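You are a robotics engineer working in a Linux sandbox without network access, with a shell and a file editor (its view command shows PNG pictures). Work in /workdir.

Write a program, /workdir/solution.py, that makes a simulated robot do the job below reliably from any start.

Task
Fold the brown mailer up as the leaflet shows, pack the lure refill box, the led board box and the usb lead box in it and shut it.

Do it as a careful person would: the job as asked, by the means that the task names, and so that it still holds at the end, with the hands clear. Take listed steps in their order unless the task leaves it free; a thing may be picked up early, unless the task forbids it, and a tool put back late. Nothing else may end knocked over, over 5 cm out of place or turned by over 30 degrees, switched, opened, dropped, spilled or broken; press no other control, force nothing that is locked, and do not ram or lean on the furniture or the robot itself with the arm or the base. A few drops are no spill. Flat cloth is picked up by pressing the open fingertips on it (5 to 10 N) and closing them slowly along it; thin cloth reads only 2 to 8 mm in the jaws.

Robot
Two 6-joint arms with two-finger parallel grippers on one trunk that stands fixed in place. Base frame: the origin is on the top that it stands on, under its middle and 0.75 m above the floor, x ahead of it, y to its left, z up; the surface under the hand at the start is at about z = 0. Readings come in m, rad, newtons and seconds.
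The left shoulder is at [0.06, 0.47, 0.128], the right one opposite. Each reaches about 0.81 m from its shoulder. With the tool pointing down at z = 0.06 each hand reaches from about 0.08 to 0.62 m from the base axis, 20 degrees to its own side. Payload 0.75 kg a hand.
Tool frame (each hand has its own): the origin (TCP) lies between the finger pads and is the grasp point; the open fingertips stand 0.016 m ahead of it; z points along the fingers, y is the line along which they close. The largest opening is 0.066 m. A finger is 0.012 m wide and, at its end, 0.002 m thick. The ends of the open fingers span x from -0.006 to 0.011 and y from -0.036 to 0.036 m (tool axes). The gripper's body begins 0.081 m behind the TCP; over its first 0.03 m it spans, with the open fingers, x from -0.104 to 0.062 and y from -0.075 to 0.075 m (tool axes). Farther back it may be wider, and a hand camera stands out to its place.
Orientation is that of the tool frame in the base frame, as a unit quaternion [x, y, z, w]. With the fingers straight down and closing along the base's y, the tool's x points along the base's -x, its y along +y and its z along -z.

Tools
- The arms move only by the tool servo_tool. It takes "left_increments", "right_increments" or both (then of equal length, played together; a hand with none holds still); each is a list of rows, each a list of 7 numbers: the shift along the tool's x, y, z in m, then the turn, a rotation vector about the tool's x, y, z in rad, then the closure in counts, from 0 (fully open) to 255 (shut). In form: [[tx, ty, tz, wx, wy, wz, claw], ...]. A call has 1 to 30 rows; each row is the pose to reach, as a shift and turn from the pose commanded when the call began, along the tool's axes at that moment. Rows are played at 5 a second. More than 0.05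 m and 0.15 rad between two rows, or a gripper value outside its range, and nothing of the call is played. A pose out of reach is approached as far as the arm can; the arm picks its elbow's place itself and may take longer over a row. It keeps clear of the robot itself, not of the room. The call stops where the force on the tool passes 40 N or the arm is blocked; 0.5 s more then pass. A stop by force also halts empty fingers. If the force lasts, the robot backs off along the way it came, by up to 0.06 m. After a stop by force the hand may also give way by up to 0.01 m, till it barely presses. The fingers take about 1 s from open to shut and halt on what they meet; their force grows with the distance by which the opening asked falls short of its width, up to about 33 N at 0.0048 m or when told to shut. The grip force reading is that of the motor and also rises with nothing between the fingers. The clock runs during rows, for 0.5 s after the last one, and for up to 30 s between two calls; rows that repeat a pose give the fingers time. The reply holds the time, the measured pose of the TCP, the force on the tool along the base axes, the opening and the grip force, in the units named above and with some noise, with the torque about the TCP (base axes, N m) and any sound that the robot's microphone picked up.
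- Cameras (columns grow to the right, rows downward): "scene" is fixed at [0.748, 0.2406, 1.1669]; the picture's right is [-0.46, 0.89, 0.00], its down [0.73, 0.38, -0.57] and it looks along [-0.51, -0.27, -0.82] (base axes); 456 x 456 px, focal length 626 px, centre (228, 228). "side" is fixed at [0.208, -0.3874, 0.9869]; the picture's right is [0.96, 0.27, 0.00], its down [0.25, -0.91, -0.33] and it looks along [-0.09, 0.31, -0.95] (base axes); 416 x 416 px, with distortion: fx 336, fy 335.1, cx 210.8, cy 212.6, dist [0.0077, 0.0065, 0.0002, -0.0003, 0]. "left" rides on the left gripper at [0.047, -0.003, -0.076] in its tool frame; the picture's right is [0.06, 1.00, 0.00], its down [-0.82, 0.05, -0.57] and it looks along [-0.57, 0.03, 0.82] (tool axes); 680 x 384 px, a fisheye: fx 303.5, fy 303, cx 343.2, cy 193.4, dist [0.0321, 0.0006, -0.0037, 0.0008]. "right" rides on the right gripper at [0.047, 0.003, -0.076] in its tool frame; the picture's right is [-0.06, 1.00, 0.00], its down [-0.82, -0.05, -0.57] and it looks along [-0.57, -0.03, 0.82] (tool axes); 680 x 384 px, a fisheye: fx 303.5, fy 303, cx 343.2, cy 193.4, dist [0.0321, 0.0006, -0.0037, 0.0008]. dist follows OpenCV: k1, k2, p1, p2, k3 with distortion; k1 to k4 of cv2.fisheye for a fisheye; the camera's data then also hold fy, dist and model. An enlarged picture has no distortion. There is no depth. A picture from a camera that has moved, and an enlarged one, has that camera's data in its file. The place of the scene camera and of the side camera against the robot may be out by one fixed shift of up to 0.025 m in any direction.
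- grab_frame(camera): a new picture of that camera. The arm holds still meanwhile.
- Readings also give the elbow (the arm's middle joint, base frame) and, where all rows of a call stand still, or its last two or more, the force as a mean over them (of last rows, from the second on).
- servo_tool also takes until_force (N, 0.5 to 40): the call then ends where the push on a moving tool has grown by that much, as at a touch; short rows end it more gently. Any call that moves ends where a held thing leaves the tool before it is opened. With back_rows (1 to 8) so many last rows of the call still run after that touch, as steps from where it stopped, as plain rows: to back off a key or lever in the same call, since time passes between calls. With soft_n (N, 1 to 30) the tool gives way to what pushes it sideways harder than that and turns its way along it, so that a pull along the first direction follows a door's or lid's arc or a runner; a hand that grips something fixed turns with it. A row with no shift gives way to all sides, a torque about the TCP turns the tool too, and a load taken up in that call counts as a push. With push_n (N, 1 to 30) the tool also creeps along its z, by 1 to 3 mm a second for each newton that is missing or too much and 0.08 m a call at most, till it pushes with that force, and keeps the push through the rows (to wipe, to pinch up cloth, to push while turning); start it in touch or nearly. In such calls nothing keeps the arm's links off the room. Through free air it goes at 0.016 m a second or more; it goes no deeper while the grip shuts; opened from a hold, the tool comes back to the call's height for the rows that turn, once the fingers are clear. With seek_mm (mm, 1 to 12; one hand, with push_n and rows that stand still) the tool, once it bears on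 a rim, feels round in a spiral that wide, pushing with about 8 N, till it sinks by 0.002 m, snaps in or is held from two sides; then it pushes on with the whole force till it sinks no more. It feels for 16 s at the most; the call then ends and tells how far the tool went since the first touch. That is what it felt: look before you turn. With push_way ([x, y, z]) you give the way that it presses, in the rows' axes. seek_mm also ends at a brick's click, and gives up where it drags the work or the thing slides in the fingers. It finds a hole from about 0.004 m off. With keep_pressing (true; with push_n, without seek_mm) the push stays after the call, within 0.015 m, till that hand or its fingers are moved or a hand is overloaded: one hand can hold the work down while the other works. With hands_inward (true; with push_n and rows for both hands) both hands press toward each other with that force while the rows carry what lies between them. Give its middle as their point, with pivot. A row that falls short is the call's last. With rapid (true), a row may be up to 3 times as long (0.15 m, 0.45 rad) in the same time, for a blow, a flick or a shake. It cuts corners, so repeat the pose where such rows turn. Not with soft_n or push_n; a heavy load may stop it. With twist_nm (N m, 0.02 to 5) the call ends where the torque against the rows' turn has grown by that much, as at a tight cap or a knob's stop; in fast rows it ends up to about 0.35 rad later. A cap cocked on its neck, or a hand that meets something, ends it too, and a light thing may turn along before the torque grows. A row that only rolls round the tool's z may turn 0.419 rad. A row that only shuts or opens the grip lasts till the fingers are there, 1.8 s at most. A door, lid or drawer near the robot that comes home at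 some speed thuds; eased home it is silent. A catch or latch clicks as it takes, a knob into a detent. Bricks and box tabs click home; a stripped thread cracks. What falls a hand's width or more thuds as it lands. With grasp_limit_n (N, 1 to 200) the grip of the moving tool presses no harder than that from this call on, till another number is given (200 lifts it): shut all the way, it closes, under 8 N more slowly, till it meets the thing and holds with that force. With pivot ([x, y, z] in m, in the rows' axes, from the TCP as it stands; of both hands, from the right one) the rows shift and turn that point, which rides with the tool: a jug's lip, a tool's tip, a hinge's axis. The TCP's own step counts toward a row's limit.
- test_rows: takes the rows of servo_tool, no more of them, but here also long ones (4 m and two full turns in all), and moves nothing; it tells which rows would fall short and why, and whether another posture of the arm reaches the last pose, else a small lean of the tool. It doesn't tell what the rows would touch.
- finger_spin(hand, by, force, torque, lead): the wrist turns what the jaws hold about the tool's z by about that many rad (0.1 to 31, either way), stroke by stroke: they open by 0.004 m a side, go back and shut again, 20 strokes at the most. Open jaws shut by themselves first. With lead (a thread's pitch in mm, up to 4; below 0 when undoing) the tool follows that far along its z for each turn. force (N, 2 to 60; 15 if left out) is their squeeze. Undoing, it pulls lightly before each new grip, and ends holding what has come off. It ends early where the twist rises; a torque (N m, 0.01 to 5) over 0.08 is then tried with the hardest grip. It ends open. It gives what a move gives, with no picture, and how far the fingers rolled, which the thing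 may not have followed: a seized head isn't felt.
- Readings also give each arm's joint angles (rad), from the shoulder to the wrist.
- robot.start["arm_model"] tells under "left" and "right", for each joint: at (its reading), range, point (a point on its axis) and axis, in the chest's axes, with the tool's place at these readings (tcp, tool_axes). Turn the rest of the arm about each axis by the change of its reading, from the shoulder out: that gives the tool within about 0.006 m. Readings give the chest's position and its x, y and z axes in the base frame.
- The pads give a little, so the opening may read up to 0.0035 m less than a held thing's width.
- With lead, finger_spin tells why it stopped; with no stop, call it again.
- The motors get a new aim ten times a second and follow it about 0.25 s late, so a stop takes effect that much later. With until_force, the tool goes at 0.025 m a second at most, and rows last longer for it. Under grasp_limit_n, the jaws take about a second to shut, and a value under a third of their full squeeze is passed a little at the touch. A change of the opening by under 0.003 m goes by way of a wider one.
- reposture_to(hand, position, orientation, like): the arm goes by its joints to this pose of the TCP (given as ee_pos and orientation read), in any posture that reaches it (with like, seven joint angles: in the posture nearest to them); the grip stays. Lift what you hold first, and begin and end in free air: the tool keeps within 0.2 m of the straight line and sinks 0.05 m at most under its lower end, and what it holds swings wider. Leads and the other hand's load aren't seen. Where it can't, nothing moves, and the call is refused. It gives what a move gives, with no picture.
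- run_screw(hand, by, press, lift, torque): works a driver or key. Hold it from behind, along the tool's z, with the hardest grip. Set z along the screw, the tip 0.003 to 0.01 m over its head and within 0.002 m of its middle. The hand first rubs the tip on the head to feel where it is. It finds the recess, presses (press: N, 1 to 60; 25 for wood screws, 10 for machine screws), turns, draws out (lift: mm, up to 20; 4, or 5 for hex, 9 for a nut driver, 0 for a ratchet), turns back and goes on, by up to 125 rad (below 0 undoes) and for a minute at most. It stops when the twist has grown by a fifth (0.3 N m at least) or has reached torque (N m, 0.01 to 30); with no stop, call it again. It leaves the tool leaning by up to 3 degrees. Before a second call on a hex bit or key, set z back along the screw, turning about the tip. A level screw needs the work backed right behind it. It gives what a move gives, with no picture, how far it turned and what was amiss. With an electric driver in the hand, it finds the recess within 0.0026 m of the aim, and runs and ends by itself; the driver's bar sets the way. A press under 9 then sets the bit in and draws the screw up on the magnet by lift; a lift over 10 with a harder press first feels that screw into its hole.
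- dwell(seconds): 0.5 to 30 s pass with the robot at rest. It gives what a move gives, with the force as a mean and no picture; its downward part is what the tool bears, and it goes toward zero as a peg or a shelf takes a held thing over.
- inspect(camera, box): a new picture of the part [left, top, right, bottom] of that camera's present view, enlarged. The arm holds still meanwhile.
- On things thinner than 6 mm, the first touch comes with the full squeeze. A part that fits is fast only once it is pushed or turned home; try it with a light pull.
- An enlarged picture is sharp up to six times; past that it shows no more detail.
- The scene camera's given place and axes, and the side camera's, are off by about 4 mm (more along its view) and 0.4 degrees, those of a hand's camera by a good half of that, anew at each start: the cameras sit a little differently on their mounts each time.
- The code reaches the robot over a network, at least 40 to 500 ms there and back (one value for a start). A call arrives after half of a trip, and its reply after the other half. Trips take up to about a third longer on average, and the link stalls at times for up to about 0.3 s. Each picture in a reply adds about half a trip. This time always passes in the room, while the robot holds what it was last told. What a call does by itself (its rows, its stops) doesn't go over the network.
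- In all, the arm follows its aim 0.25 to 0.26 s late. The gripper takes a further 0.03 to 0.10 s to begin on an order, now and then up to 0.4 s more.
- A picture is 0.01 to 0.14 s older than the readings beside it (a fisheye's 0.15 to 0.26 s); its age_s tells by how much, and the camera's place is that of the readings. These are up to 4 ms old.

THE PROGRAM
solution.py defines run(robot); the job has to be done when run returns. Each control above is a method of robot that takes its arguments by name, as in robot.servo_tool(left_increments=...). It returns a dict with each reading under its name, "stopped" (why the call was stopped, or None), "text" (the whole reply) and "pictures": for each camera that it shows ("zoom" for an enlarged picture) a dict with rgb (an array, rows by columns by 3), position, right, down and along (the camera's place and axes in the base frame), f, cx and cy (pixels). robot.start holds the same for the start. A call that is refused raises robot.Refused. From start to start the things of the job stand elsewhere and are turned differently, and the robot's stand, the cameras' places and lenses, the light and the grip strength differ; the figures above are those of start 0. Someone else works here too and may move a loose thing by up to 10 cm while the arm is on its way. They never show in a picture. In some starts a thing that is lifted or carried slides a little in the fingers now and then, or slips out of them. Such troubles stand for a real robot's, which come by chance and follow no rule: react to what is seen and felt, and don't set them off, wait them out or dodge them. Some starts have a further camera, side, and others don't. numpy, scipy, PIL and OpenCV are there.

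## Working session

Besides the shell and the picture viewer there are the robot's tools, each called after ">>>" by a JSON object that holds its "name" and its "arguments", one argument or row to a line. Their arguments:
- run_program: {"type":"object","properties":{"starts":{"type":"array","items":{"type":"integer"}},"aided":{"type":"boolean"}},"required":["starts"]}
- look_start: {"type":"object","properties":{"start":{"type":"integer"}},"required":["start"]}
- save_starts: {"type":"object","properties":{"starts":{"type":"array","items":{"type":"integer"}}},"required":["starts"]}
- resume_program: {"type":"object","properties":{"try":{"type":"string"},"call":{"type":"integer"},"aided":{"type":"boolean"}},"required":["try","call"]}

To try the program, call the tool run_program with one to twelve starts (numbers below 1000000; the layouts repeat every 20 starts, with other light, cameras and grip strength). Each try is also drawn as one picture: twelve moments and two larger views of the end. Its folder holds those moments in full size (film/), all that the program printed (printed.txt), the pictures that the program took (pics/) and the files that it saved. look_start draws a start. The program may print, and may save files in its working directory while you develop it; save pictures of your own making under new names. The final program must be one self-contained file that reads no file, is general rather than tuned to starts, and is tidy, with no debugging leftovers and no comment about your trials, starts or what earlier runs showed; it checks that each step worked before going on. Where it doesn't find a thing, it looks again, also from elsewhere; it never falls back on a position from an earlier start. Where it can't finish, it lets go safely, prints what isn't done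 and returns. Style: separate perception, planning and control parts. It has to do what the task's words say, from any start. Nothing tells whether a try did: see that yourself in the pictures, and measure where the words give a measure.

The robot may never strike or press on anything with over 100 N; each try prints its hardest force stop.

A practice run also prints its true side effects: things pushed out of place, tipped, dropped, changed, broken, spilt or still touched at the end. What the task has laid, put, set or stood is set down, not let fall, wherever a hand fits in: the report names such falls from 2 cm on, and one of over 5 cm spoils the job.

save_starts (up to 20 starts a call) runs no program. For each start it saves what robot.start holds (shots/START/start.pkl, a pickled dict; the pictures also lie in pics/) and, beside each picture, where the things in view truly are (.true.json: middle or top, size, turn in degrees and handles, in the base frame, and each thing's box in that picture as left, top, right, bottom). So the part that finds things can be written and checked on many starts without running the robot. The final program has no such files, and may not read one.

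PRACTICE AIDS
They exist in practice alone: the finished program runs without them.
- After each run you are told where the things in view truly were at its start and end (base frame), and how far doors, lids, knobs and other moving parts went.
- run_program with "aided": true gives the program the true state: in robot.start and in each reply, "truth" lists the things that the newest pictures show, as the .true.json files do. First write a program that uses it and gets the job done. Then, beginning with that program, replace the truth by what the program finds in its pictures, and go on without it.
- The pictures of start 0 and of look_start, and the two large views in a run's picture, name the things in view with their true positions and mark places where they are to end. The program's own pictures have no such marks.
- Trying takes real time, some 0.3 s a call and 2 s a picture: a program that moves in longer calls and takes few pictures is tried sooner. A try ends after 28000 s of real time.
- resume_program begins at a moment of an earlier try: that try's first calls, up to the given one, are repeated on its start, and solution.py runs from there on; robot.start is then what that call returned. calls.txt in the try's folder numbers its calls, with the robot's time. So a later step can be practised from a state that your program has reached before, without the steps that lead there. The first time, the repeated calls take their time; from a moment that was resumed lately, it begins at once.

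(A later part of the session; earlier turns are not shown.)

```bash
cd /workdir && cat src/e_strokes.py
```

```text
# ---- Strokes: what a hand does to the mailer, laid out in the mailer's own frame ----

TUCKED = 66


class Shape:
    """The mailer folded in some way, in its own frame."""

    def __init__(self, folds, place=np.eye(4)):
        self.folds, self.place = folds, place
        self.frames = Mailer(place, folds).frames()

    def degrees(self, name):
        return float(np.degrees(self.folds[name]))

    def but(self, changes):
        """The same with some creases at other angles, given in degrees."""
        return Shape({**self.folds, **{name: rad(angle) for name, angle in changes.items()}}, self.place)

    def rocked(self, s, degrees):
        """The same tilted so that side s goes up, with its lowest point just off the table."""
        tilt = pose(turn(-s * rad(degrees) * Y))
        return Shape(self.folds, pose(p=(5 - apply(tilt, card_points(self.frames))[:, 2].min()) * Z) @ tilt)

    def toward(self, changes, count):
        """The shapes on the way from this one to those changes."""
        return [self.but({name: (1 - share) * self.degrees(name) + share * angle for name, angle in changes.items()})
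                for share in np.linspace(0, 1, count)]

    def at(self, name, reach, along, depth=0.0):
        """Points given from a panel's hinge: toward its end, along the hinge, and off its middle plane (inward)."""
        panel = PANELS[name]
        return apply(self.frames[name], panel.hinge + scaled(reach, panel.outward) + scaled(along, panel.axis) + scaled(depth, Z))

    def way(self, name, direction):
        return self.frames[name][:3, :3] @ direction

    def cloud(self):
        """Points on the card and their panels; of what lies flat only a few, sunk out of the fingertips' way."""
        points = card_points(self.frames)
        raised = points[:, 2] > 6
        return (np.vstack([points[raised], points[~raised][::40] - 9 * Z]),
                np.append(CARD_PANELS[raised], CARD_PANELS[~raised][::40]))

    def behind(self, names, R, reach, along, opening=0.0, finger=0, gap=0.0):
        """Where a fingertip is when it just touches the first panel's outer face there, or its flank any of the panels."""
        normal, spot = self.way(names[0], Z), self.at(names[0], reach, along, -CARD / 2)
        rim = np.vstack([apply(self.frames[name], EDGES.point[EDGES.panel == NAMES.index(name)] - CARD / 2 * Z) for name in names])
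        local = ((rim - spot[..., None, :]) @ R + finger_end(opening, finger)[..., None, :]).astype(np.float32)
        depth = tip_extent(R, normal)
        for normals, offsets in list(zip(PIECE_NORMALS, piece_offsets(opening)))[:len(FINGERS):2]:
            slope = (normal @ R @ normals.T).astype(np.float32).T[..., None] + 1e-9
            passes = (offsets.astype(np.float32)[:, None, None] - np.moveaxis(local @ normals.T.astype(np.float32), -1, 0)) / slope
            enters, leaves = np.where(slope < 0, passes, -np.inf).max(0), np.where(slope > 0, passes, np.inf).min(0)
            depth = np.maximum(depth, np.where(enters < leaves, leaves, 0).max(-1))
        return spot - scaled(depth + gap, normal)


Phase = namedtuple("Phase", "leg shape opening force squeeze touching")


class Strokes:
    """Many ways to do one thing: the phases are common to all, the tool's poses differ."""

    MARGINS = vec(*[2] * len(FINGERS), *[8] * len(PALM))

    def __init__(self, touches, ways, costs, grip=(200, 200), wait=0):
        """grip limits the jaws' force as they take hold, and afterward; wait is how many seconds the crease is held."""
        self.touches, self.ways, self.costs = np.array([name in touches for name in NAMES]), ways, costs
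        self.grip, self.wait = grip, wait
        self.phases, self.poses, self.verdicts = [], [], {}

    def add(self, leg, shape, R, point, opening, finger=0, force=NO_FORCE, squeeze=0.0, touching=True):
        """A phase with the end of one finger's pad (finger -1 or 1, 0 for between both) at the point."""
        self.poses.append(stack_poses(R, point - (R @ finger_end(opening, finger)[..., None])[..., 0]))
        self.phases.append(Phase(leg, shape, opening, force, squeeze, touching))

    def tools(self):
        return np.stack(self.poses, 1)

    def openings(self):
        return vec(*(phase.opening for phase in self.phases))

    def above_table(self):
        lows = np.min([hand_lows(tools, phase.opening) for tools, phase in zip(self.poses, self.phases)], 0)
        return (lows[:, :len(FINGERS)].min(1) > -2.5) & (lows[:, len(FINGERS):].min(1) > 8)

    def clears(self, index, cloud=None):
        """Whether the hand keeps off all card but what its fingers are to touch; while it holds, off the card in the cloud."""
        for i, (tool, phase) in list(enumerate(zip(self.tools[index], self.phases)))[::-1]:
            points, panels = cloud if cloud and i >= self.holding[0] else phase.shape.cloud
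            gaps = hand_distances(tool, phase.opening, points)
            if phase.touching:
                gaps[:len(FINGERS), self.touches[panels]] = np.inf
            if (gaps.min(1) < self.MARGINS).any():
                return False
        return True

    def sound(self, index):
        if index not in self.verdicts:
            self.verdicts[index] = self.above_table[index] and self.clears(index)
        return self.verdicts[index]

    def swept(self, count=None):
        """The card in all shapes that it takes during the first so many phases."""
        clouds = [shape.cloud for shape in {id(phase.shape): phase.shape for phase in self.phases[:count]}.values()]
        points, panels = (np.concatenate(part) for part in zip(*clouds))
        kept = np.unique(np.round(points / 7) @ vec(1, 1e3, 1e6), return_index=True)[1]
        return points[kept], panels[kept]

    def holding(self):
        """The phase in which a holding hand stays while the other works."""
        return [max(i for i, phase in enumerate(self.phases) if phase.leg in ("grip", "down", "shift"))]

    def shape_after(self, leg):
        return [phase.shape for phase in self.phases if phase.leg == leg][-1]

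    def keys(self, index, place, *legs):
        return [Key(place @ tool, phase.opening, place[:3, :3] @ phase.force, phase.squeeze)
                for tool, phase in zip(self.tools[index], self.phases) if phase.leg in legs]


def combinations(**options):
    """All combinations of the options, as a record array."""
    return np.rec.fromarrays([grid.ravel() for grid in np.meshgrid(*options.values())], names=list(options))


def finger_end(opening, finger):
    return vec(TIP_X, 0, TIP) + scaled(finger * opening / 2, Y)


def leaning(outward, out, aside, flip):
    """Tools that close along `outward` and lean that way by `out` and along the crease by `aside` degrees."""
    out, aside = rad(out), rad(aside)
    up = scaled(np.cos(aside), scaled(np.cos(out), Z) + scaled(np.sin(out), outward)) + scaled(np.sin(aside), np.cross(outward, Z))
    closing = scaled(flip, scaled(np.cos(out), outward) - scaled(np.sin(out), Z))
    return np.stack([np.cross(up, closing), closing, -up], -1)


def pointing(azimuth, lean, roll):
    """Tools whose hand leans toward the azimuth; all in degrees."""
    return spin(2, rad(azimuth)) @ spin(1, rad(lean)) @ spin(2, rad(roll)) @ np.diag([-1.0, 1, -1])


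def tip_extent(R, direction):
    """How far the shut fingers' end stands out from its middle in a direction."""
    return np.abs(direction @ R) @ vec(6, 2.3, 0)


def settled(degrees):
    """About where a crease comes to rest after being folded so far."""
    return max(0.62 * degrees - 8, 0)


def stand_on(strokes, shape, R, anvil, opening, height, press):
    """The phases in which the inner fingertip comes straight down on the card from a height."""
    inner = -strokes.ways.flip
    strokes.add("hover", shape, R, anvil + height * Z, opening, inner)
    strokes.add("near", shape, R, anvil + 4 * Z, opening, inner)
    strokes.add("set", shape, R, anvil, opening, inner, press / 5)
    strokes.add("set", shape, R, anvil, opening, inner, press)


def feel_for_edge(strokes, shape, outward, R, anvil, opening, press):
    """The same for flat card: the outer fingertip slides over the table till it shoves the card's edge along."""
    ways = strokes.ways
    steep, edge = leaning(outward, 9, ways.aside, ways.flip), anvil + opening * outward - CARD * Z
    for leg, beyond, height, force in (("hover", 12, 16, 0), ("near", 12, 4, 0), ("set", 12, 0, 3), ("set", 4, 0, 3), ("set", -3, 0, 3)):
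        strokes.add(leg, shape, steep, edge + beyond * outward + height * Z, opening, ways.flip, -force * Z)
    strokes.add("set", shape, R, anvil, opening, -ways.flip, press / 3)
    strokes.add("set", shape, R, anvil, opening, -ways.flip, press)


def on_card(panel, ways, reach):
    """Where a fingertip stands on the flat card, so far from a panel's hinge."""
    return panel.hinge + scaled(ways.along, panel.axis) + reach * panel.outward + scaled(CARD / 2 + 6 * np.abs(np.sin(rad(ways.aside))), Z)


Pry = namedtuple("Pry", "tilt first_grip eased grip press")


def scissors(shape, name, places, lean, pry):
    """One fingertip stands on a panel's crease while the other grips its end; then the hand rolls over.

    A flat panel is taken gently, and never gripped so hard that the inner finger would slide on the card.
    A panel that already stands steeply slides up the finger as the jaws shut, till it is pinched.
    """
    panel, start, press = PANELS[name], shape.degrees(name), -pry.press * Z
    length, flat, steep = panel.length, start < 6, start > 32
    seat = length - OPEN if flat else max(length * np.cos(rad(start)) - 59.5, -0.8)
    after = shape.but({name: settled(lean + (78 if steep else start))})

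    def span(lead):
        return max(length * (np.cos(rad(lead)) - 0.15 * np.sin(rad(lead)) * (not flat)) - seat, 2)

    def add(leg, angle):
        lead = start + (90 - start) * steep * angle / lean
        turned, rolled = shape.but({name: lead + angle}), turn(panel.axis * rad(angle)) @ R
        point = anvil + 2.3 * np.sin(rad(angle)) * Z
        strokes.add(leg, turned, rolled, point, span(lead), inner, press, 12)
        return turned, rolled, point, span(lead)

    ways = combinations(along=places, aside=(-32, -16, 0, 16, 32), flip=(-1, 1))
    strokes = Strokes([name, panel.parent], ways, np.abs(ways.aside) / 40, grip=(pry.first_grip, pry.grip))
    R, inner = leaning(panel.outward, pry.tilt, ways.aside, ways.flip), -ways.flip
    anvil = on_card(panel, ways, seat - 3 * flat)
    if flat:
        feel_for_edge(strokes, shape, panel.outward, R, anvil, span(0), press)
        for angle in np.zeros(4):
            add("grip", angle)
        for angle in np.linspace(0, pry.eased, 4)[1:]:
            add("raise", angle)
        for angle in (pry.eased, pry.eased, 8, 12, 17, 24):
            add("fold", angle)
    else:
        stand_on(strokes, shape, R, anvil, min(span(start) + 22, 65), 14 + length * np.sin(rad(start)), press)
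        add("grip", 0)
        add("fold", lean / 3)
    add("fold", lean * 2 / 3)
    turned, R, point, opening = add("fold", lean)
    strokes.add("open", turned, R, point, opening, inner, press / 3)
    strokes.add("open", turned, R, point, OPEN, inner, press / 3)
    strokes.add("leave", after, R, point + 3 * Z, OPEN, inner)
    strokes.add("leave", after, R, point + 10 * Z - (50 if steep else 25) * R[..., 2], OPEN, inner)
    return strokes


def cracks(shape, name, places, angle):
    """Like a nutcracker: one fingertip stands well inside a raised wall, the other presses the wall down toward it."""
    panel, start, press, lean = PANELS[name], shape.degrees(name), -15 * Z, 32
    inside = min(58 - panel.length * np.cos(rad(start)), 44)
    ways = combinations(along=places, aside=(-32, -16, 0, 16, 32), flip=(-1, 1))
    strokes = Strokes([name, panel.parent], ways, np.abs(ways.aside) / 40, wait=10)
    after = shape.but({name: settled(angle) + 2})

    def span(wall, hand):
        wall, between = rad(wall), rad(wall - hand)
        at_tip = (inside * np.sin(wall) + CARD / 2) / np.sin(between)
        at_end = inside * np.cos(rad(hand)) + panel.length * (np.cos(between) - 0.14 * np.sin(between))
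        return min(max(at_tip, at_end), 65)

    def add(leg, shape, hand, opening, **more):
        strokes.add(leg, shape, leaning(panel.outward, -hand, ways.aside, ways.flip), anvil, opening, -ways.flip, **more)

    anvil = on_card(panel, ways, -inside)
    stand_on(strokes, shape, leaning(panel.outward, 0, ways.aside, ways.flip), anvil, 65, 77, press)
    for wall, hand in ((max(start, 85), lean / 2), (100, lean), (125, lean), (angle, lean)):
        add("fold", shape.but({name: wall}), hand, span(wall, hand), force=press, squeeze=3.0 * (wall > 100))
    add("open", shape.but({name: 125}), lean, span(125, lean), force=press / 2)
    add("open", after, lean, 65, force=press / 4)
    add("leave", after, 10, 65, force=press / 8)
    anvil = anvil + 75 * Z
    add("leave", after, 10, 65)
    return strokes


def pinches(shape, name, places, course, asides=range(-45, 46, 15)):
    """Pinch a panel's end and lead it through a course of legs, shapes and forces."""
    panel, depth, wide = PANELS[name], 20, 26.0
    ways = combinations(along=places, aside=asides, flip=(-1, 1))
    strokes = Strokes([name], ways, np.abs(ways.aside) / 60)
    held, reach = leaning(panel.outward, 90, ways.aside, ways.flip), panel.length - depth
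    R, spot = shape.way(name, held), shape.at(name, reach, ways.along)
    strokes.add("hover", shape, R, spot - scaled(depth - 2 + 26 / np.cos(rad(ways.aside)), R[..., 2]), wide, touching=False)
    strokes.add("near", shape, R, spot, wide)
    for leg, led, force in [("grip", shape, NO_FORCE), *course]:
        R, spot = led.way(name, held), led.at(name, reach, ways.along)
        strokes.add(leg, led, R, spot, CARD, force=force, squeeze=9)
    strokes.add("open", led, R, spot, wide + 10)
    strokes.add("leave", led, R, spot - 45 * R[..., 2], wide + 10)
    return strokes


def then_straddle(strokes, shape, push):
    """Go on from pinches of the front wall: the outer finger stays against it, and the inner comes down on the floor."""
    del strokes.phases[-2:], strokes.poses[-2:]
    ways = strokes.ways
    R, anvil = leaning(-Y, 0, ways.aside, ways.flip), on_card(PANELS["front"], ways, -61)
    for leg, ahead, height, share in (("shift", 4, 40, 0), ("shift", 1, 8, 0), ("shift", 0, 0, 0.3), ("shift", 0, 0, 1),
                                      ("leave", 3, 5, 0), ("leave", 14, 40, 0), ("leave", 14, 80, 0)):
        strokes.add(leg, shape, R, anvil - ahead * Y - scaled(height / -R[:, 2, 2], R[..., 2]), OPEN, -ways.flip, -share * push * Z)
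    return strokes


def slip_under(strokes, shape, R, tip, aside):
    """The phases in which the shut fingers come down beside flat card, and go in under it once it is rocked up."""
< truncated lines 294-362 >
...0, 30), flip=(-1, 1))
    strokes = Strokes([outer, top, inner, *ears], ways, np.abs(ways.aside) / 50 + np.abs(ways.along) / 100)

    def tips(raised, rolled, lean, reach, gap=0.0):
        strip = np.interp(rolled, (bent, max(bent + 1, 102)), (first.degrees(top), 90))
        now = shape.but({outer: raised, top: strip, inner: rolled - strip, **dict.fromkeys(ears if raised > 80 else (), 90)})
        R = leaning(s * X, lean, ways.aside, ways.flip)
        tip, outward = now.behind([inner], R, reach, ways.along, gap=gap), now.way(inner, s * X)
        return now, R, tip + scaled(np.maximum(tip_extent(R, Z) + 4 - tip[:, 2], 0) / max(outward[2], 0.3), outward)

    def add(leg, raised, rolled, lean, reach, opening=None, gap=0.0, back=0.0):
        now, R, tip = tips(raised, rolled, lean, reach, gap)
        if opening is None:
            opening = min((OUTER_X + 2.5 - np.median(s * tip[:, 0])) / np.cos(rad(lean)), OPEN)
        strokes.add(leg, now, R, tip - back * R[..., 2], opening, -ways.flip, touching=not gap)
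        return now, R

    reach = np.interp(start + bent, (35, 70), (42, 34))
    if lifted:
        slip_under(strokes, shape, *tips(start, bent, 46, reach)[1:], 32 * s * X)
        add("near", start, bent, 46, reach, 0)
    else:
        add("hover", start, bent, 46, reach, 0, gap=4, back=30)
        add("near", start, bent, 46, reach, 0, gap=4)
    for raised, opening in zip(np.linspace(start, 90, 6)[1:], (0, 0, 15, 40, 55)):
        add("raise", raised, bent + 6, 48 - raised / 12, 40 - raised / 5.5, opening)
    for rolled, opening in zip(np.linspace(bent + 6, max(bent + 12, 98), 4)[1:], (55, 50, None)):
        add("fold", 90, rolled, 42 - rolled / 12, 24, opening)
    add("fold", 90, 112, 24, 28)
    add("finish", 90, 130, 15, 36)
    add("finish", 90, 148, 6, 42)
    done, R = add("finish", 90, 165, 0, 44)
    done = done.but({top: 90, inner: 90})
    middle = done.at(outer, 21, ways.along, (TOP_X - INNER_X) / -2)
    strokes.add("finish", done, R, middle, 10, squeeze=10)
    strokes.add("open", done, R, middle, 30)
    strokes.add("open", done, R, middle + 14 * s * X + 6 * Z, OPEN)
    strokes.add("leave", done, R, middle + 14 * s * X + 62 * Z, OPEN)
    return strokes


def presses(shape, xs, ys, push=16.0, leans=(0, 16, 32, 46), turns=range(0, 360, 45), level=CARD, opening=0, leg="grip"):
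    """Hold the mailer by pressing the fingertips on card that lies flat, or on top of a side wall."""
    ways = combinations(x=xs, y=ys, azimuth=range(0, 360, 30), lean=leans, roll=(0, 180) if opening else turns)
    ways = ways[(ways.lean > 0) | (ways.azimuth == 0) | bool(opening)]
    strokes = Strokes([(part, s) for part in ("outer", "top", "inner") for s in SIDES] * (level > CARD), ways, ways.lean / 80)
    R = pointing(ways.azimuth, ways.lean, ways.roll)
    tip = np.column_stack([ways.x, ways.y, level + tip_extent(R, Z)])
    strokes.add("hover", shape, R, tip + 12 * Z - 25 * R[..., 2], opening)
    strokes.add("near", shape, R, tip + 5 * Z, opening)
    strokes.add("set", shape, R, tip, opening, force=-push / 5 * Z)
    strokes.add(leg, shape, R, tip, opening, force=-push * Z)
    strokes.add("leave", shape, R, tip + 5 * Z, opening)
    strokes.add("leave", shape, R, tip + 12 * Z - 25 * R[..., 2], opening)
    return strokes


def backstops(shape):
    """Keep the mailer from sliding back by standing both open fingertips against its back wall."""
    ways = combinations(x=(-30, 0, 30), lean=(44, 50, 56), flip=(-1, 1))
    strokes = Strokes(["back"], ways, np.abs(ways.x) / 100)
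    R = leaning(X, 0, -ways.lean, ways.flip)
    tips = shape.at("back", 45, ways.x, -CARD / 2) + scaled(tip_extent(R, Y), Y)
    for leg, gap, back in (("hover", 10, 30), ("near", 6, 0), ("grip", -1.5, 0), ("leave", 10, 30)):
        strokes.add(leg, shape, R, tips + gap * Y - back * R[..., 2], OPEN)
    return strokes


def clasps(shape, name, angle, reach, y, asides, wait):
    """Fold a flap onto its panel: one finger pushes it round, the other goes behind the panel, and the jaws close on both.

    y tells where the fingertips are in the flat blank. The hand leans from the side toward the blank's end by one of the asides.
    """
    s, parent = name[1], PANELS[name].parent
    start, rest = shape.degrees(name), settled(angle)
    ways = combinations(aside=asides, swing=(0, 14, 28), flip=(-1, 1))
    strokes = Strokes([name, parent], ways, np.abs(ways.aside - np.mean(asides)) / 80 + ways.swing / 60, wait=wait)

    def add(leg, folded, gap=0.0, back=0.0):
        now, out = shape.but({name: folded}), np.interp(folded, (0, 120, 160), (112, 96, 88))
        R = shape.way(parent, leaning(s * X, out + ways.swing * ramp(folded, 90, 0), -s * np.sign(y) * ways.aside, ways.flip))
        tip = now.behind([name], R, reach, -s * y, gap=gap) if folded < 125 else now.at(name, reach, -s * y, -CARD / 2)
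        height = reach * np.sin(rad(folded)) + CARD
        opening = min(ramp(folded, 25, 60) * (height + 24 * ramp(folded, 140, 100) + gap), OPEN)
        strokes.add(leg, now, R, tip - back * R[..., 2], opening, -ways.flip, squeeze=1.5 * (folded > 125), touching=not gap)

    add("hover", start, 9, 40)
    add("near", start, 9)
    for folded in (15, 30, 45, 60, 80, 100, 120, 140):
        if folded > start + 5:
            add("fold", folded)
    add("fold", angle)
    for folded in (140, 120):
        add("back", folded)
    add("back", rest, 8)
    add("leave", rest, 10, 40)
    return strokes


def lid_angle(shape):
    """How far the lid has come down from upright, in degrees."""
    return shape.degrees("back") + shape.degrees("lid") - 90


def closes(shape, extra):
    """Bring the lid down by its tuck flap, with one fingertip leading the flap in behind the front wall.

    The other fingertip then takes over on the lid and presses it home.
    """
    ways = combinations(along=(-30, 0, 30), aside=(-30, -15, 0, 15, 30), flip=(-1, 1))
    strokes = Strokes(["tuck", "lid", "front"], ways, np.abs(ways.aside) / 50 + np.abs(ways.along) / 100, wait=20)
    first, bent = lid_angle(shape), shape.degrees("tuck")

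    def add(leg, name, lid, tuck, lean, push=0.0, gap=0.0):
        now = shape.but({"lid": lid + 90 - shape.degrees("back"), "tuck": tuck})
        R, normal = leaning(-Y, lean, ways.aside, ways.flip), now.way(name, Z)
        reach, finger = (36, ways.flip) if name == "tuck" else (62, -ways.flip)
        tip = now.at(name, reach, ways.along, -CARD / 2) - scaled(6 * np.abs(normal @ R)[:, 0], normal)
        strokes.add(leg, now, R, tip + gap * Z, 60, finger, push * normal)

    if first < TUCKED:
        add("hover", "tuck", first, bent, 0, gap=45)
        add("near", "tuck", first, bent, 0, gap=9)
        for lid, tuck, lean in ((first + 10, bent + 20, 0), (25, 90, 0), (38, 106 + extra, 5), (50, 116 + extra, 12),
                                (60, 119 + extra, 20), (67, 115 + extra, 24)):
            add("fold", "tuck", max(lid, min(first + 8, 52)), max(tuck, bent + 20), lean, 4)
        add("fold", "lid", 68, 104, 10, 2)
    else:
        add("hover", "lid", first, bent, -8, gap=35)
        add("near", "lid", first, bent, -8, gap=6)
    for lid, lean, push in ((76, 0, 4), (84, -8, 6), (91, -8, 9 + extra / 2)):
        if lid > first:
            add("fold", "lid", lid, 92, lean, push)
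    add("open", "lid", 90, 90, -8, gap=4)
    add("leave", "lid", 90, 90, -8, gap=50)
    return strokes


GRASPS = combinations(aside=range(14, 39, 3), flip=(-1, 1))


def picks(parcel, grasps):
    """Lift a small box by its long sides; laid out in that box's frame."""
    strokes = Strokes([], grasps, np.abs(grasps.aside - 20) / 20 + (grasps.flip < 0), grip=(15, 15))
    R, tips = leaning(X, 0, grasps.aside, grasps.flip), 5 * Z
    for leg, back, ahead in (("hover", 85, 32), ("near", 28, 0), ("set", 0, 0)):
        strokes.add(leg, None, R, tips + R @ vec(ahead, 0, -back), OPEN)
    for leg, back in (("grip", 0), ("leave", 85)):
        strokes.add(leg, None, R, tips - back * R[..., 2], parcel.size[0], squeeze=OPEN)
    return strokes


def stows(shape, parcel, level, grasps):
    """Set a small box down in the middle of the mailer, which is filled up to a level. The lid may give way a little."""
    strokes = Strokes([], grasps, np.zeros(len(grasps)))
    R, tips = leaning(X, 0, grasps.aside, grasps.flip), vec(0, 6, level + 5)
    shape, above = shape.but({"lid": 83 - shape.degrees("back")}), WALL + 28 - level
    for leg, height in (("hover", above), ("near", 10), ("set", -1.5)):
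        strokes.add(leg, shape, R, tips + height * Z, parcel.size[0], squeeze=OPEN)
    for leg, height in (("open", 0), ("leave", above)):
        strokes.add(leg, shape, R, tips + height * Z, OPEN)
    return strokes


# ---- Which arm plays which stroke, and where the mailer has to stand for it ----

class Choice(namedtuple("Choice", "cost side strokes index joints")):
    def keys(self, place, *legs):
        return self.strokes.keys(self.index, place, *legs)


Plan = namedtuple("Plan", "cost work hold")


def comfort(q):
    """The cost of playing each row of postures; infinite where the arm cannot."""
    room = joint_room(q).min(-1)
    smooth = np.abs(np.diff(q, axis=-2)).max((-1, -2), initial=0) < 1.3
    cramped = ramp(q[..., 2].max(-1), 2.2, 2.6)
    return np.where((room > 0) & smooth, 2 * ramp(room, 0.45, 0) ** 2 + ramp(q[..., 4].min(-1), 0.8, 0.2) + 1.5 * cramped, np.inf)


class Step:
    """The strokes that would do one step, and the holds of which the other hand has to take one."""

    def __init__(self, strokes, holds=None, sides=tuple(SHOULDERS)):
        self.strokes, self.holds, self.sides = strokes, holds, sides
        self.held = len(list(itertools.takewhile(lambda phase: phase.leg != "finish", strokes.phases)))
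        self.swept = strokes.swept()
        first = strokes.phases[0].shape.frames
        moves = [any(np.abs(phase.shape.frames[name] - first[name]).max() > 0.01 for phase in strokes.phases) for name in NAMES]
        self.moving = self.swept[0][np.array(moves)[self.swept[1]] & (self.swept[0][:, 2] > 0)]
        if holds and any(phase.leg == "rock" for phase in holds.phases):
            points = holds.shape_after("rock").cloud[0]
            self.moving = np.vstack([self.moving, points[points[:, 2] > 0]])
        while_held = strokes.swept(self.held)
        self.hold_clears = functools.cache(lambda index: holds.above_table[index] and holds.clears(index, while_held))

    def pairings(self):
        """The holding hand's phases, each with those of the working hand that go with it."""
        legs = [phase.leg for phase in self.strokes.phases[:self.held]]
        meanwhile = {"rock": ("hover", "near"), "down": ("near",)}
        last = self.holds.holding[0]
        return [(last, np.array(legs) != "")] + [(i, np.isin(legs, meanwhile[phase.leg]))
                                                 for i, phase in enumerate(self.holds.phases[:last]) if phase.leg in meanwhile]

    @staticmethod
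    def playable(strokes, chain, place):
        indices = np.flatnonzero(strokes.above_table)
        q = chain.joints(place @ strokes.tools[indices])
        costs = comfort(q) + strokes.costs[indices]
        for i in np.argsort(costs)[:np.isfinite(costs).sum()]:
            yield Choice(costs[i], chain.side, strokes, indices[i], q[i])

    def room_left(self, room, places):
        """How far the moving card stays from the fixed things, and the fingertips from the table's rim."""
        tips = self.strokes.tools[0] @ vec(0, 0, TIP, 1)
        spots = np.vstack([PANELS["floor"].outline, tips[tips[:, 2] < 12, :2]])
        return np.minimum(room.card_gap(places, self.moving), room.support(places, spots) + 20)

    def choose(self, chains, room, place, margin=0):
        """The best stroke and arm for it with the mailer at this place, and a hold that keeps out of its way."""
        def free(choice):
            return room.arm_gap(chains[choice.side], choice.joints, choice.strokes.openings, coarse=True).min() > 10 + margin

        if self.room_left(room, place[None])[0] < -3:
            return None
        options = heapq.merge(*(self.playable(self.strokes, chains[side], place) for side in self.sides), key=lambda c: c.cost)
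        grips, best = {}, None
        for work in itertools.islice((c for c in options if self.strokes.sound(c.index) and free(c)), 10):
            if self.holds is None:
                return Plan(work.cost, work, None)
            if best and work.cost > best.work.cost + 0.3:
                break
            other = OTHER[work.side]
            if other not in grips:
                grips[other] = (c for c in self.playable(self.holds, chains[other], place) if self.hold_clears(c.index) and free(c))
            grips[other], holds = itertools.tee(grips[other])
            body = Body(chains[work.side], work.joints[:self.held], self.strokes.openings[:self.held])
            for hold in itertools.islice(holds, 120):
                if best and work.cost + hold.cost > best.cost:
                    break
                if all(body.gaps(Body(chains[other], hold.joints[[i]], self.holds.openings[i]))[meanwhile].min() > 26 + margin
                       for i, meanwhile in self.pairings):
                    best = Plan(work.cost + hold.cost, work, hold)
        return best

    def promise(self, chains, places):
        """For many places at once, about what the step would cost there if only the arms' reach counted."""
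        def least(strokes, good, phases):
            if strokes is None:
                return dict.fromkeys(chains, 0)
            order = np.random.default_rng(0).permutation(np.flatnonzero(strokes.above_table))
            picked = list(itertools.islice(filter(good, order), 30))
            tools = strokes.tools[picked][:, phases]
            return {side: np.concatenate([
                (comfort(chain.joints(part[:, None, None] @ tools)[..., None, :]).max(-1) + strokes.costs[picked]).min(-1, initial=np.inf)
                for part in np.array_split(places, len(places) // 200 + 1)]) for side, chain in chains.items()}

        last = max(i for i, phase in enumerate(self.strokes.phases) if phase.leg in ("fold", "finish", "set"))
        works, holds = least(self.strokes, self.strokes.sound, [1, (1 + last) // 2, last]), least(self.holds, self.hold_clears, [2])
        return np.min([works[side] + holds[OTHER[side]] for side in self.sides], 0)


class Stowing(Step):
    """A step for the arm that has to fetch a box first, for which it needs room beside the mailer."""

    def __init__(self, strokes, side, source):
        super().__init__(strokes, sides=[side])
        self.source = source

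    def room_left(self, room, places):
        spots = (np.linalg.inv(places) @ self.source)[:, :2, 3]
        needed = np.where(self.swept[0][::5, 2] > WALL + 10, 150, 75)
        return (cdist(spots, self.swept[0][::5, :2]) - needed).min(1)
```

```bash
cd /workdir && sed -n 290,365p src/e_strokes.py; cat src/e_tslides.py
```

```text
def slip_under(strokes, shape, R, tip, aside):
    """The phases in which the shut fingers come down beside flat card, and go in under it once it is rocked up."""
    strokes.add("hover", shape, R, tip + 1.25 * aside + 20 * Z, 0, touching=False)
    strokes.add("near", shape, R, tip + aside, 0, touching=False)


def pushes(shape, crease, angle, names, spots, leans, wait=0, lifted=None, follows=(0, 0.25, 0.5), gives=0, rest=None, push=0):
    """Fold a crease to an angle by pushing on the first of the named panels from behind with the shut fingers.

    spots gives the fingertips' place on the panel (reach, along) for angles of the crease.
    Where the panel lies flat, lifted is the shape in which it rests on the fingers at first.
    The hand turns along with the panel by one of the shares in follows; the panel's parent gives by some degrees.
    Over the last stretch the arm adds a push of so many newtons.
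    """
    first, name, parent = lifted or shape, names[0], PANELS[crease].parent
    start, hinge = first.degrees(crease), shape.way(crease, PANELS[crease].axis)
    way, after = first.toward({crease: angle}, 8), shape.but({crease: rest or max(settled(angle - 6), start)})
    if gives:
        way = [pushed.but({parent: shape.degrees(parent) + gives * np.cos(pushed.folds[crease])}) for pushed in way]
        after = after.but({parent: min(shape.degrees(parent), 76)})
    ways = combinations(azimuth=range(0, 360, 15), lean=leans, roll=range(0, 360, 45), follow=follows, rise=(0, 20)[:1 + bool(gives)])

    def turned(pushed):
        share = (pushed.degrees(crease) - start) / (angle - start)
        follow = Rotation.from_rotvec(scaled(ways.follow * share * rad(angle - start), hinge)).as_matrix()
        return follow @ pointing(ways.azimuth, ways.lean - ways.rise * max(share, 0) ** 2, ways.roll)

    def spot(pushed):
        return [np.interp(pushed.degrees(crease), list(spots), part) for part in zip(*spots.values())]

    fingers = np.array([turned(pushed)[..., 2] for pushed in way])
    facing = np.array([z @ pushed.way(name, Z) for z, pushed in zip(fingers, way)])
    outward = np.sign(spot(first)[1]) * shape.way(name, PANELS[name].axis)
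    from_side = fingers[0] @ outward < -0.45 if len(names) > 1 else True
    apt = from_side & (facing.min(0) > (-0.45 if len(names) > 1 else -0.3)) & (facing[-1] > -0.25) & (fingers.max(0)[:, 2] < -0.2)
    ways, facing = ways[apt], facing[[0, -1]][:, apt]
    strokes = Strokes([*names, crease], ways, ways.lean / 200 + ways.follow / 4 + 0.5 * ramp(facing, 0.2, -0.45).sum(0), wait=wait)

    def tips(pushed, gap=0.0):
        return turned(pushed), pushed.behind(names, turned(pushed), *spot(pushed), gap=gap)

    def add(leg, pushed, gap=0.0, back=0.0):
        R, tip = tips(pushed, gap)
        force = push * ramp(pushed.degrees(crease), angle - 30, angle) * pushed.way(name, Z)
        strokes.add(leg, pushed, R, tip - back * R[..., 2], 0, force=force, touching=not gap)

    if lifted:
        slip_under(strokes, shape, *tips(lifted), 24 * outward + 28 * Y)
        add("near", lifted)
    else:
        add("hover", shape, 9, 35)
        add("near", shape, 9)
    for pushed in way[1:]:
        add("fold", pushed)
    for pushed in way[-2::-1]:
        if pushed.folds[crease] > after.folds[crease]:
            add("back", pushed)
    add("back", after, 12)
    add("leave", after, 14, 35)
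    return strokes


def rolls(shape, s, lifted=None):
    """Raise a side wall and roll its inner wall in: one finger pushes the inner wall round, the other backs the outer.

    The push comes close to the inner wall's root, so that the top strip's crease gives first and the strip caps the ears.
    """
    outer, top, inner, ears = ("outer", s), ("top", s), ("inner", s), [("front ear", s), ("back ear", s)]
    first = lifted or shape
    start, bent = first.degrees(outer), first.degrees(top) + first.degrees(inner)
    ways = combinations(along=(-24, -12, 0, 12, 24), aside=(-30, -20, -10, 0, 10, 20, 30), flip=(-1, 1))
    strokes = Strokes([outer, top, inner, *ears], ways, np.abs(ways.aside) / 50 + np.abs(ways.along) / 100)

    def tips(raised, rolled, lean, reach, gap=0.0):


class Slides:
    """All places to which the mailer can be slid, on a grid through where it stands.

    It is led by its front wall; while that is too low to be pinched, it is dragged by a fingertip and cannot be turned.
    """

    STRIDE, TURNS, REGRIP = 20.0, 36, 400.0

    def __init__(self, shape, place, chains, room):
        self.chains, self.room = chains, room
        xs, ys = (np.arange(low, high, self.STRIDE) + (at - low) % self.STRIDE
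                  for at, low, high in zip(place[:2, 3], (0, -330), (480, 330)))
        x, y, yaw = np.meshgrid(xs, ys, heading(place) + np.arange(self.TURNS) * 2 * np.pi / self.TURNS, indexing="ij")
        self.places = stack_poses(spin(2, yaw), np.stack([x, y, 0 * x], -1)).reshape(-1, 4, 4)
        start = np.abs(self.places - place).sum((1, 2)).argmin()
        gaps = room.card_gap(self.places, card_points(shape.frames))
        support = room.support(self.places, PANELS["floor"].outline)
        free = np.flatnonzero((gaps >= min(gaps[start] - 3, 12)) & (support >= min(support[start] - 3, 0)))
        self.dragged = shape.degrees("front") < 44
        if self.dragged:
            self.strokes = presses(shape, (-40, 40), [20], 9, [0], range(0, 360, 120))
        else:
            self.strokes = pinches(shape, "front", (-40, 40), [], (-30, 0, 30))
        self.grips = list(itertools.product(chains, filter(self.strokes.sound, range(len(self.strokes.ways)))))
        nodes = np.full((len(self.grips) + 1, x.size), -1)
        nodes[-1, free] = 0
        for layer, (side, index) in zip(nodes, self.grips):
            q = chains[side].joints(self.places[free] @ self.strokes.tools[index, [0, 2], None])
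            able = np.flatnonzero(joint_room(q).min(0) > 0.04)
            layer[free[able[room.arm_gap(chains[side], q[1, able], 30.0, coarse=True) > 10]]] = 0
        self.layers, self.cells = np.nonzero(nodes == 0)
        nodes[self.layers, self.cells] = np.arange(len(self.cells))
        self.resting = nodes[-1]
        graph = self.graph(nodes.reshape(-1, *x.shape), 1 + 2 * ramp(gaps, 35, 10))
        self.lengths, self.before = csgraph.dijkstra(graph, directed=False, indices=self.resting[start], return_predecessors=True)

    def graph(self, nodes, tightness):
        """Edges between neighbouring places under one grip, and from each grip to the mailer at rest."""
        held, edges = nodes[:-1], []
        steps = list(itertools.product((-1, 0, 1), (-1, 0, 1), [0] if self.dragged else (-1, 0, 1)))
        for step in steps[len(steps) // 2 + 1:]:
            padded = np.pad(held, ((0, 0), (1, 1), (1, 1), (0, 0)), constant_values=-1)
            edges.append((np.roll(padded, step, (1, 2, 3))[:, 1:-1, 1:-1], self.STRIDE * np.linalg.norm(step)))
        costs = vec(*(self.REGRIP / 2 + 100 * self.strokes.costs[index] for _, index in self.grips))[:, None, None, None]
        edges.append((np.broadcast_to(nodes[-1], held.shape), costs))
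        a, b, weights = [], [], []
        for neighbours, cost in edges:
            linked = (held >= 0) & (neighbours >= 0)
            a.append(held[linked])
            b.append(neighbours[linked])
            weights.append(np.broadcast_to(cost, held.shape)[linked] * tightness[self.cells[a[-1]]])
        return sparse.csr_matrix((np.concatenate(weights), (np.concatenate(a), np.concatenate(b))), (len(self.cells),) * 2)

    def toward(self, step, limit):
        """The first grip and its row of places on the way to where the step costs less than the limit, or None."""
        cells = np.flatnonzero(self.resting >= 0)
        cells = cells[np.isfinite(self.lengths[self.resting[cells]]) & (self.lengths[self.resting[cells]] > 0)]
        cells = cells[step.room_left(self.room, self.places[cells]) > 12]
        cells = np.random.default_rng(0).permutation(cells)[:3000]
        if not len(cells):
            return None
        efforts = self.lengths[self.resting[cells]] / 900
        hopes = step.promise(self.chains, self.places[cells]) + efforts
        found = []
        for _ in range(40):
            i = hopes.argmin()
            if not np.isfinite(hopes[i]) or len(found) == 4:
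                break
            place = self.places[cells[i]]
            plan = step.choose(self.chains, self.room, place, margin=6)
            if plan and plan.cost < limit:
                found.append((plan.cost + efforts[i], cells[i]))
            apart = np.linalg.norm((self.places[cells] - place)[:, :2] @ np.diag([140, 0, 0, 1.0]), axis=(1, 2))
            hopes = np.where(apart < 40, np.inf, hopes + 0.5 * ramp(apart, 130, 40) * (plan is None))
        if not found:
            return None
        way = [self.resting[min(found)[1]]]
        while self.before[way[-1]] >= 0:
            way.append(self.before[way[-1]])
        way = list(itertools.takewhile(lambda node: self.layers[node] < len(self.grips), way[-2::-1]))
        (side, index), places = self.grips[self.layers[way[0]]], self.places[self.cells[way]]
        return Choice(0, side, self.strokes, index, self.chains[side].joints(places[0] @ self.strokes.tools[index])), places
```

```bash
cd /workdir && cat src/e_umoves.py src/f_control.py
```

```text
# ---- What is to be done next, by the leaflet's order ----

EARS = [(ear, s) for ear in ("back ear", "front ear") for s in SIDES]
WINGS = [("wing", s) for s in SIDES]
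Move = namedtuple("Move", "name crease step")


def front_holds(shape, places, course):
    return pinches(shape, "front", places, course, range(-48, 49, 12))


def rocking(shape, s, degrees):
    """The course on which a hand that holds the front wall tilts the mailer, so that a finger can go in under side s."""
    return [("rock", shape.rocked(s, degrees), NO_FORCE), ("down", shape, NO_FORCE)]


PRIES = [Pry(3, 7.5, 3, 7.5, 15), Pry(3, 5, 3, 9, 15), Pry(4, 6.5, 3, 6.5, 15), Pry(2, 6.5, 2, 9, 15)]


def lifting_front(shape, tries):
    """The fingers keep off the front wall's notch."""
    start = shape.degrees("front")
    lean, grip = (45, 25) if start > 32 else (52, 16)
    pry = PRIES[tries % len(PRIES)] if start < 6 else Pry(0, grip, 0, grip, 15)
    return Step(scissors(shape, "front", (-62, -30, 30, 62), lean, pry))


def overfolding_front(shape, tries):
    return Step(cracks(shape, "front", (-45, 0, 45), min(158 + 4 * tries, 164)))


def lifting_back(shape, tries, s):
    """Raise back wall and lid together by a wing's far corner, where the back wall's crease is the first to give."""
    level = shape.but({"tipped": 0})
    lifted = level.but({"back": max(shape.degrees("back") + 8, 24)})
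    holds = then_straddle(front_holds(shape, (-60, -30, 30, 60), rocking(level, s, 12)), level, 18)
    holds.costs += np.abs(holds.ways.along + s * 60) / 150
    return Step(pushes(level, "back", max(86, lifted.degrees("back") + 10), ["lid", *WINGS], {0: (72, s * 90)}, (46, 52), 5, lifted), holds)


def overfolding_back(shape, tries, s):
    """The fingers take the lid by a wing and then move onto the back wall, so that the lid's own crease holds."""
    spots = {65: (72, s * 95), 110: (22, s * 62), 138: (-9, s * 55)}
    holds = presses(shape, (-158, -146, 146, 158), [0], 14, (20, 30, 40), opening=60)
    holds.costs += np.abs(holds.ways.x - s * 100) / 500
    return Step(pushes(shape, "back", min(154 + 3 * tries, 160), ["lid", *WINGS], spots, (38, 48, 58, 68), 10, push=12), holds)


def folding_ear(shape, tries, name):
    """Fold an ear so far that it rests square; one that stands out would bar the side wall's way."""
    ear, s = name
    if ear == "front ear":
        strokes = clasps(shape, name, min(165 + 4 * tries, 172), 36, FRONT_Y - 30, (60, 75, 90, 105), 3)
    else:
        spots = {0: (40, -s * (BACK_Y + 30)), 120: (42, -s * (BACK_Y + 24))}
        strokes = pushes(shape, name, min(163 + 4 * tries, 171), [name], spots, (44, 51, 58), 3, follows=(0.3, 0.45, 0.6), gives=12)
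    holds = presses(shape, -s * vec(0, 60, 120), (-25, 25), 16)
    holds.costs += np.abs(holds.ways.x) / 400
    return Step(strokes, holds)


def righting_back(shape, tries, s):
    """The side wall's top strip can only cap the ears of walls that stand upright."""
    strokes = pushes(shape, "back", 98, ["lid", *WINGS], {0: (72, s * 95)}, (20, 38, 56), rest=84)
    return Step(strokes, presses(shape, (-120, -45, 45, 120), [-20], 16))


def rolling(shape, tries, s):
    """The front wall is held upright meanwhile, or its ear would prop up the top strip."""
    inner, places = ("inner", s), s * vec(30, 45, 60)
    course = [("down", shape.but({"front": 90}), -8 * Z)]
    if shape.at(inner, PANELS[inner].length, 0)[2] > 32:
        return Step(rolls(shape, s), front_holds(shape, places, course))
    lifted = shape.but({("outer", s): 14, ("top", s): 6, inner: 6})
    return Step(rolls(shape, s, lifted), front_holds(shape, places, rocking(shape, s, 11 if is_rolled(shape, -s) else 8.5) + course))


def seating(shape, tries, s):
    """Press the rolled wall's tabs into their slots, with the fingertips across its top."""
    strokes = presses(shape, [s * 88], [-8], 18 + 3 * tries, (0, 12), level=WALL + CARD, opening=44, leg="fold")
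    strokes.costs += np.where(np.abs(strokes.tools[:, 0, 1, 1]) > 0.99, 0, np.inf)
    return Step(strokes)


def folding_wing(shape, tries, s):
    holds = front_holds(shape, (-60, -46, 46, 60), [("down", shape.but({"front": 90}), -8 * Z)])
    return Step(clasps(shape, ("wing", s), min(160 + 5 * tries, 170), 40, LID_Y + 50, (0, 15, 30, 45), 10), holds)


def folding_tuck(shape, tries):
    """The flap is folded only so far that it springs back against the front wall, which keeps the lid shut."""
    angle = 90 + 10 * tries
    course = [("fold", led, NO_FORCE) for led in shape.toward({"tuck": angle}, 7)[1:]]
    course += [("back", led, NO_FORCE) for led in shape.but({"tuck": angle}).toward({"tuck": settled(angle)}, 4)[1:]]
    holds = presses(shape, (-89, 89), (0, 18), 14, (36, 48, 60), level=WALL + CARD)
    return Step(pinches(shape, "tuck", (-40, 0, 40), course, range(-60, 61, 15)), holds)


def closing(shape, tries):
    return Step(closes(shape, min(5 * tries, 10)), backstops(shape) if lid_angle(shape) < TUCKED else None)


def packing(shape, parcel, level, place, chains, room):
    """The most comfortable way to lift the box at this place, that place (which may be turned about), and the step to stow it."""
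    trial = stows(shape, parcel, level, GRASPS)
    strokes = picks(parcel, GRASPS[[trial.sound(i) for i in range(len(GRASPS))]])
    options = [(pick, turned) for turned in (place, place @ planar(0, 0, np.pi))
               for chain in chains.values() for pick in Step.playable(strokes, chain, turned)]
    for pick, turned in sorted(options, key=lambda option: option[0].cost):
        chain = chains[pick.side]
        if room.arm_gap(chain, chain.joints(pose(p=35 * Z) @ turned @ strokes.tools[pick.index]), OPEN).min() > 0:
            return pick, turned, Stowing(stows(shape, parcel, level, strokes.ways[[pick.index]]), pick.side, place)
    raise Trouble(f"the {parcel.name} is out of reach")


def bend(shape, s):
    return shape.degrees(("top", s)) + shape.degrees(("inner", s))


def is_rolled(shape, s):
    return shape.degrees(("outer", s)) > 80 and bend(shape, s) > 165


class Agenda:
    """Tells which moves are due for a shape. A crease that has been tried is let off with a little less each time."""

    def __init__(self):
        self.tries, self.clicked = Counter(), set()

    def note(self, move, sounds):
        """Take note of a move that has been made, and of what was heard meanwhile."""
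        self.tries[move.name] += 1
        if move.name[0] == "roll":
            self.tries["seat", ("top", move.crease[1])] = 0
        if move.name[0] in ("roll", "seat") and "click" in sounds:
            self.clicked.add(move.crease[1])

    def short(self, shape, crease, name, degrees, leeway=1.5):
        return shape.degrees(crease) < degrees - leeway * self.tries[name, crease]

    def move(self, name, crease, step, *more):
        return Move((name, crease), crease, lambda shape: step(shape, self.tries[name, crease], *more))

    def walls(self, shape):
        """The moves of which one is due for the four walls to stand; none when they do."""
        short, move = functools.partial(self.short, shape), self.move
        if all(shape.degrees(ear) < 45 for ear in EARS):
            if shape.degrees("back") < 3 and short("front", "lift", 58):
                return [move("lift", "front", lifting_front)]
            if shape.degrees("back") < 3 and short("front", "overfold", 90, 4):
                return [move("overfold", "front", overfolding_front)]
            if shape.degrees("back") < 20 or shape.folds.get("tipped"):
                return [move("lift", "back", lifting_back, s) for s in SIDES]
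            if short("back", "overfold", 90, 4):
                return [move("overfold", "back", overfolding_back, s) for s in SIDES]
        open_sides = [s for s in SIDES if not is_rolled(shape, s)]
        for s in set(SIDES) - set(open_sides) - self.clicked:
            if self.tries["seat", ("top", s)] < 2:
                return [move("seat", ("top", s), seating, s)]
        loose = [ear for ear in EARS if ear[1] in open_sides and short(ear, "fold", 81)]
        if loose:
            return [move("fold", ear, folding_ear, ear) for ear in loose if ear[0] == "back ear" or ("back ear", ear[1]) not in loose]
        if len(open_sides) == 2 and short("back", "right", 83, 3):
            return [move("right", "back", righting_back, s) for s in SIDES]
        return [move("roll", ("inner", s), rolling, s) for s in open_sides]

    def lid(self, shape):
        """The moves of which one is due for the lid to be shut with wings and flap inside; none when it is."""
        if lid_angle(shape) >= 86:
            return []
        if lid_angle(shape) < 35:
            loose = [wing for wing in WINGS if self.short(shape, wing, "fold", 88)]
            if loose:
                return [self.move("fold", wing, folding_wing, wing[1]) for wing in loose]
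            if self.short(shape, "tuck", "fold", 30):
                return [self.move("fold", "tuck", folding_tuck)]
        return [self.move("close", "lid", closing)]


# ======================================================================================
# Control
# ======================================================================================

class Slipped(Trouble):
    """What a hand carried has left it."""


Row = namedtuple("Row", "q opening force squeeze", defaults=(NO_FORCE, 0.0))


class Servo:
    """One soft arm: turns wanted joint angles into commands that allow for sag, friction and a push."""

    FRICTION = vec(4, 14, 8.5, 4, 4.5, 4.5) * 1e-3
    STIFFNESS = vec(100, 265, 227, 30, 37, 20) * 1e3
    SAG = vec(0, 42, 28, 40, 30, 0) * 1e-6

    def __init__(self, side, reading):
        self.side, self.chain = side, Chain(side)
        self.read(reading)
        self.command = pose(np.diag([-1.0, 1, -1]), self.read_pose[:3, 3])
        self.bias, self.slack, self.friction = np.zeros(6), np.zeros(6), self.FRICTION.copy()
        self.aim, self.grip, self.push, self.squeeze = self.read_q, OPEN, NO_FORCE, 0.0
        self.asked, self.loaded, self.boldness = OPEN, False, 1.0

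    def read(self, reading):
        side = self.side
        self.read_pose = pose(Rotation.from_quat(reading[side + "_orientation"]).as_matrix(),
                              1000 * np.array(reading[side + "_ee_pos"]))
        self.read_q = self.joints_for(self.read_pose)
        self.opening = 1000 * reading[side + "_opening"]
        self.force = np.array(reading.get(side + "_mean force", reading[side + "_force"]))

    def joints_for(self, read_pose):
        return solve_joints(inverse(self.chain.nominal) @ read_pose)

    @property
    def q(self):
        return self.read_q + self.chain.zeros

    @property
    def tool(self):
        return self.chain.tool(self.q)

    @property
    def wanted(self):
        """The true joint angles that the last row asked for."""
        return self.aim + self.chain.zeros

    @property
    def row(self):
        return Row(self.wanted, self.grip, self.push, self.squeeze)

    def halt(self):
        """Take note that the robot has dropped the command and stands where it is."""
        self.command, self.aim, self.push = self.read_pose, self.read_q, NO_FORCE
        self.take_up_slack()

    def droop(self, q, force=NO_FORCE):
        """How far the command must lead the joints to carry the hand, and how far to push with this force."""
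        T, elbow, wrist, hinges = links(q)
        origins = np.array([0 * elbow, 0 * elbow, elbow, wrist, wrist, wrist])
        weight = np.cross(hinges, apply(T, -120 * Z) - origins)[:, 2]
        return self.SAG * weight + self.bias, np.cross(hinges, apply(T, TIP * Z) - origins) @ force / self.STIFFNESS

    def commands(self, rows):
        """The rows with the pose to command for each; rows are repeated where one step would be too long.

        A joint's friction opposes its motion or, while it stands, any change of the push.
        """
        out, before, pushed, last = [], self.aim if self.push.any() else self.read_q, self.push, self.command
        for row in rows:
            q = row.q - self.chain.zeros
            sag, strain = self.droop(q, self.boldness * row.force)
            self.slack = np.clip(self.slack + (q - before + 0.4 * self.droop(q, row.force - pushed)[1]) / 0.0015, -1, 1)
            T = self.chain.nominal @ links(q + sag + strain + self.friction * self.slack)[0]
            step = difference(last, T)
            count = int(max(np.linalg.norm(step[:3]) / 47, np.linalg.norm(step[3:]) / 0.143)) + 1
            out += [(row, nudged(last, step * (i + 1) / count)) for i in range(count)]
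            before, pushed, last = q, row.force, T
        return out

    def closure(self, row):
        """The gripper's count for a row. Small changes are left out, as the jaws would open to make them."""
        asked = 0 if self.loaded else float(np.clip(row.opening - row.squeeze, 0, OPEN))
        if abs(asked - self.asked) > 3.5 or asked in (0, OPEN):
            self.asked = asked
        return 255 * (1 - self.asked / OPEN)

    def lead(self):
        return wrap(self.joints_for(self.command) - self.read_q) - self.droop(self.read_q)[0]

    def learn(self, q_before):
        """After a move through free air, bring sag and friction nearer to what the joints did."""
        miss = (self.lead() - self.friction * self.slack) * (np.abs(self.slack) > 0.99)
        miss = np.clip(miss, -0.01, 0.01) * (np.abs(self.read_q - q_before) > 0.002)
        self.bias += 0.35 * miss
        self.friction = np.clip(self.friction + 0.2 * miss * self.slack, 0.5 * self.FRICTION, 1.6 * self.FRICTION)
        self.take_up_slack()

    def take_up_slack(self):
        self.slack = np.clip(self.lead() / self.friction, -1, 1)


class Driver:
    """Plays paths on the robot and keeps its latest readings."""

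    def __init__(self, robot):
        self.robot = robot
        self.arms = {side: Servo(side, robot.start) for side in SHOULDERS}
        self.heard = ""

    def note(self, reply):
        for arm in self.arms.values():
            arm.read(reply)
        return reply

    def play(self, side, rows, free=False, **options):
        """Play the rows; tells whether the arm got through all of them."""
        arm = self.arms[side]
        commands = arm.commands(rows)
        for part in np.array_split(np.arange(len(commands)), -(-len(commands) // 30)):
            (chunk, poses), q_before = zip(*(commands[i] for i in part)), arm.read_q
            steps = [inverse(arm.command) @ T for T in poses]
            increments = [[*(T[:3, 3] / 1000).tolist(), *rotvec(T).tolist(), arm.closure(row)] for T, row in zip(steps, chunk)]
            reply = self.note(self.robot.servo_tool(**{side + "_increments": increments}, **options))
            self.heard += reply["text"]
            arm.command, arm.aim = poses[-1], chunk[-1].q - arm.chain.zeros
            arm.grip, arm.push, arm.squeeze = chunk[-1][1:]
            other_row, parted = self.arms[OTHER[side]].row, re.search(r"row (\d+).*left the tool", reply["text"])
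            for pressing in self.arms.values():
                if re.search(pressing.side + " hand.*passed its limit", reply["text"]):
                    pressing.boldness = max(0.7 * pressing.boldness, 0.4)
            if cut_short := reply["stopped"] or "out of reach" in reply["text"]:
                for halted in self.arms.values() if reply["stopped"] else [arm]:
                    halted.halt()
            if arm.loaded and (parted or arm.opening < 25):
                arm.loaded = False
                raise Slipped(f"a box has slipped out of the {side} hand")
            if parted:
                # Card that merely shifts between the fingers ends a call too.
                rest = [row for row, _ in commands[part[0] + int(parted[1]):]]
                if other_row.force.any():
                    self.play(OTHER[side], [other_row])
                return not rest or self.play(side, rest, **options)
            if cut_short:
                return False
        if free:
            arm.learn(q_before)
        return True

    def swing(self, side, waypoints, opening, squeeze=0.0):
        """Move through free air, straight in joint space from waypoint to waypoint."""
        arm = self.arms[side]
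        path = joint_path([arm.wanted, *waypoints], 40, 0.13)
        rows = [Row(q, now, NO_FORCE, squeeze) for q, now in zip(path, openings_along(path, arm.grip, opening))]
        return self.play(side, rows[1:], free=True)

    def follow(self, side, keys, stride=12.0, hold=0, **options):
        """Move the tool in straight lines through the keys."""
        arm = self.arms[side]
        keys = dense([Key(arm.chain.tool(arm.wanted), arm.grip, arm.push, arm.squeeze), *keys], stride, 0.1)[1:]
        rows = [Row(arm.chain.joints(key.tool), *key[1:]) for key in keys]
        return self.play(side, rows + rows[-1:] * hold, **options)
```

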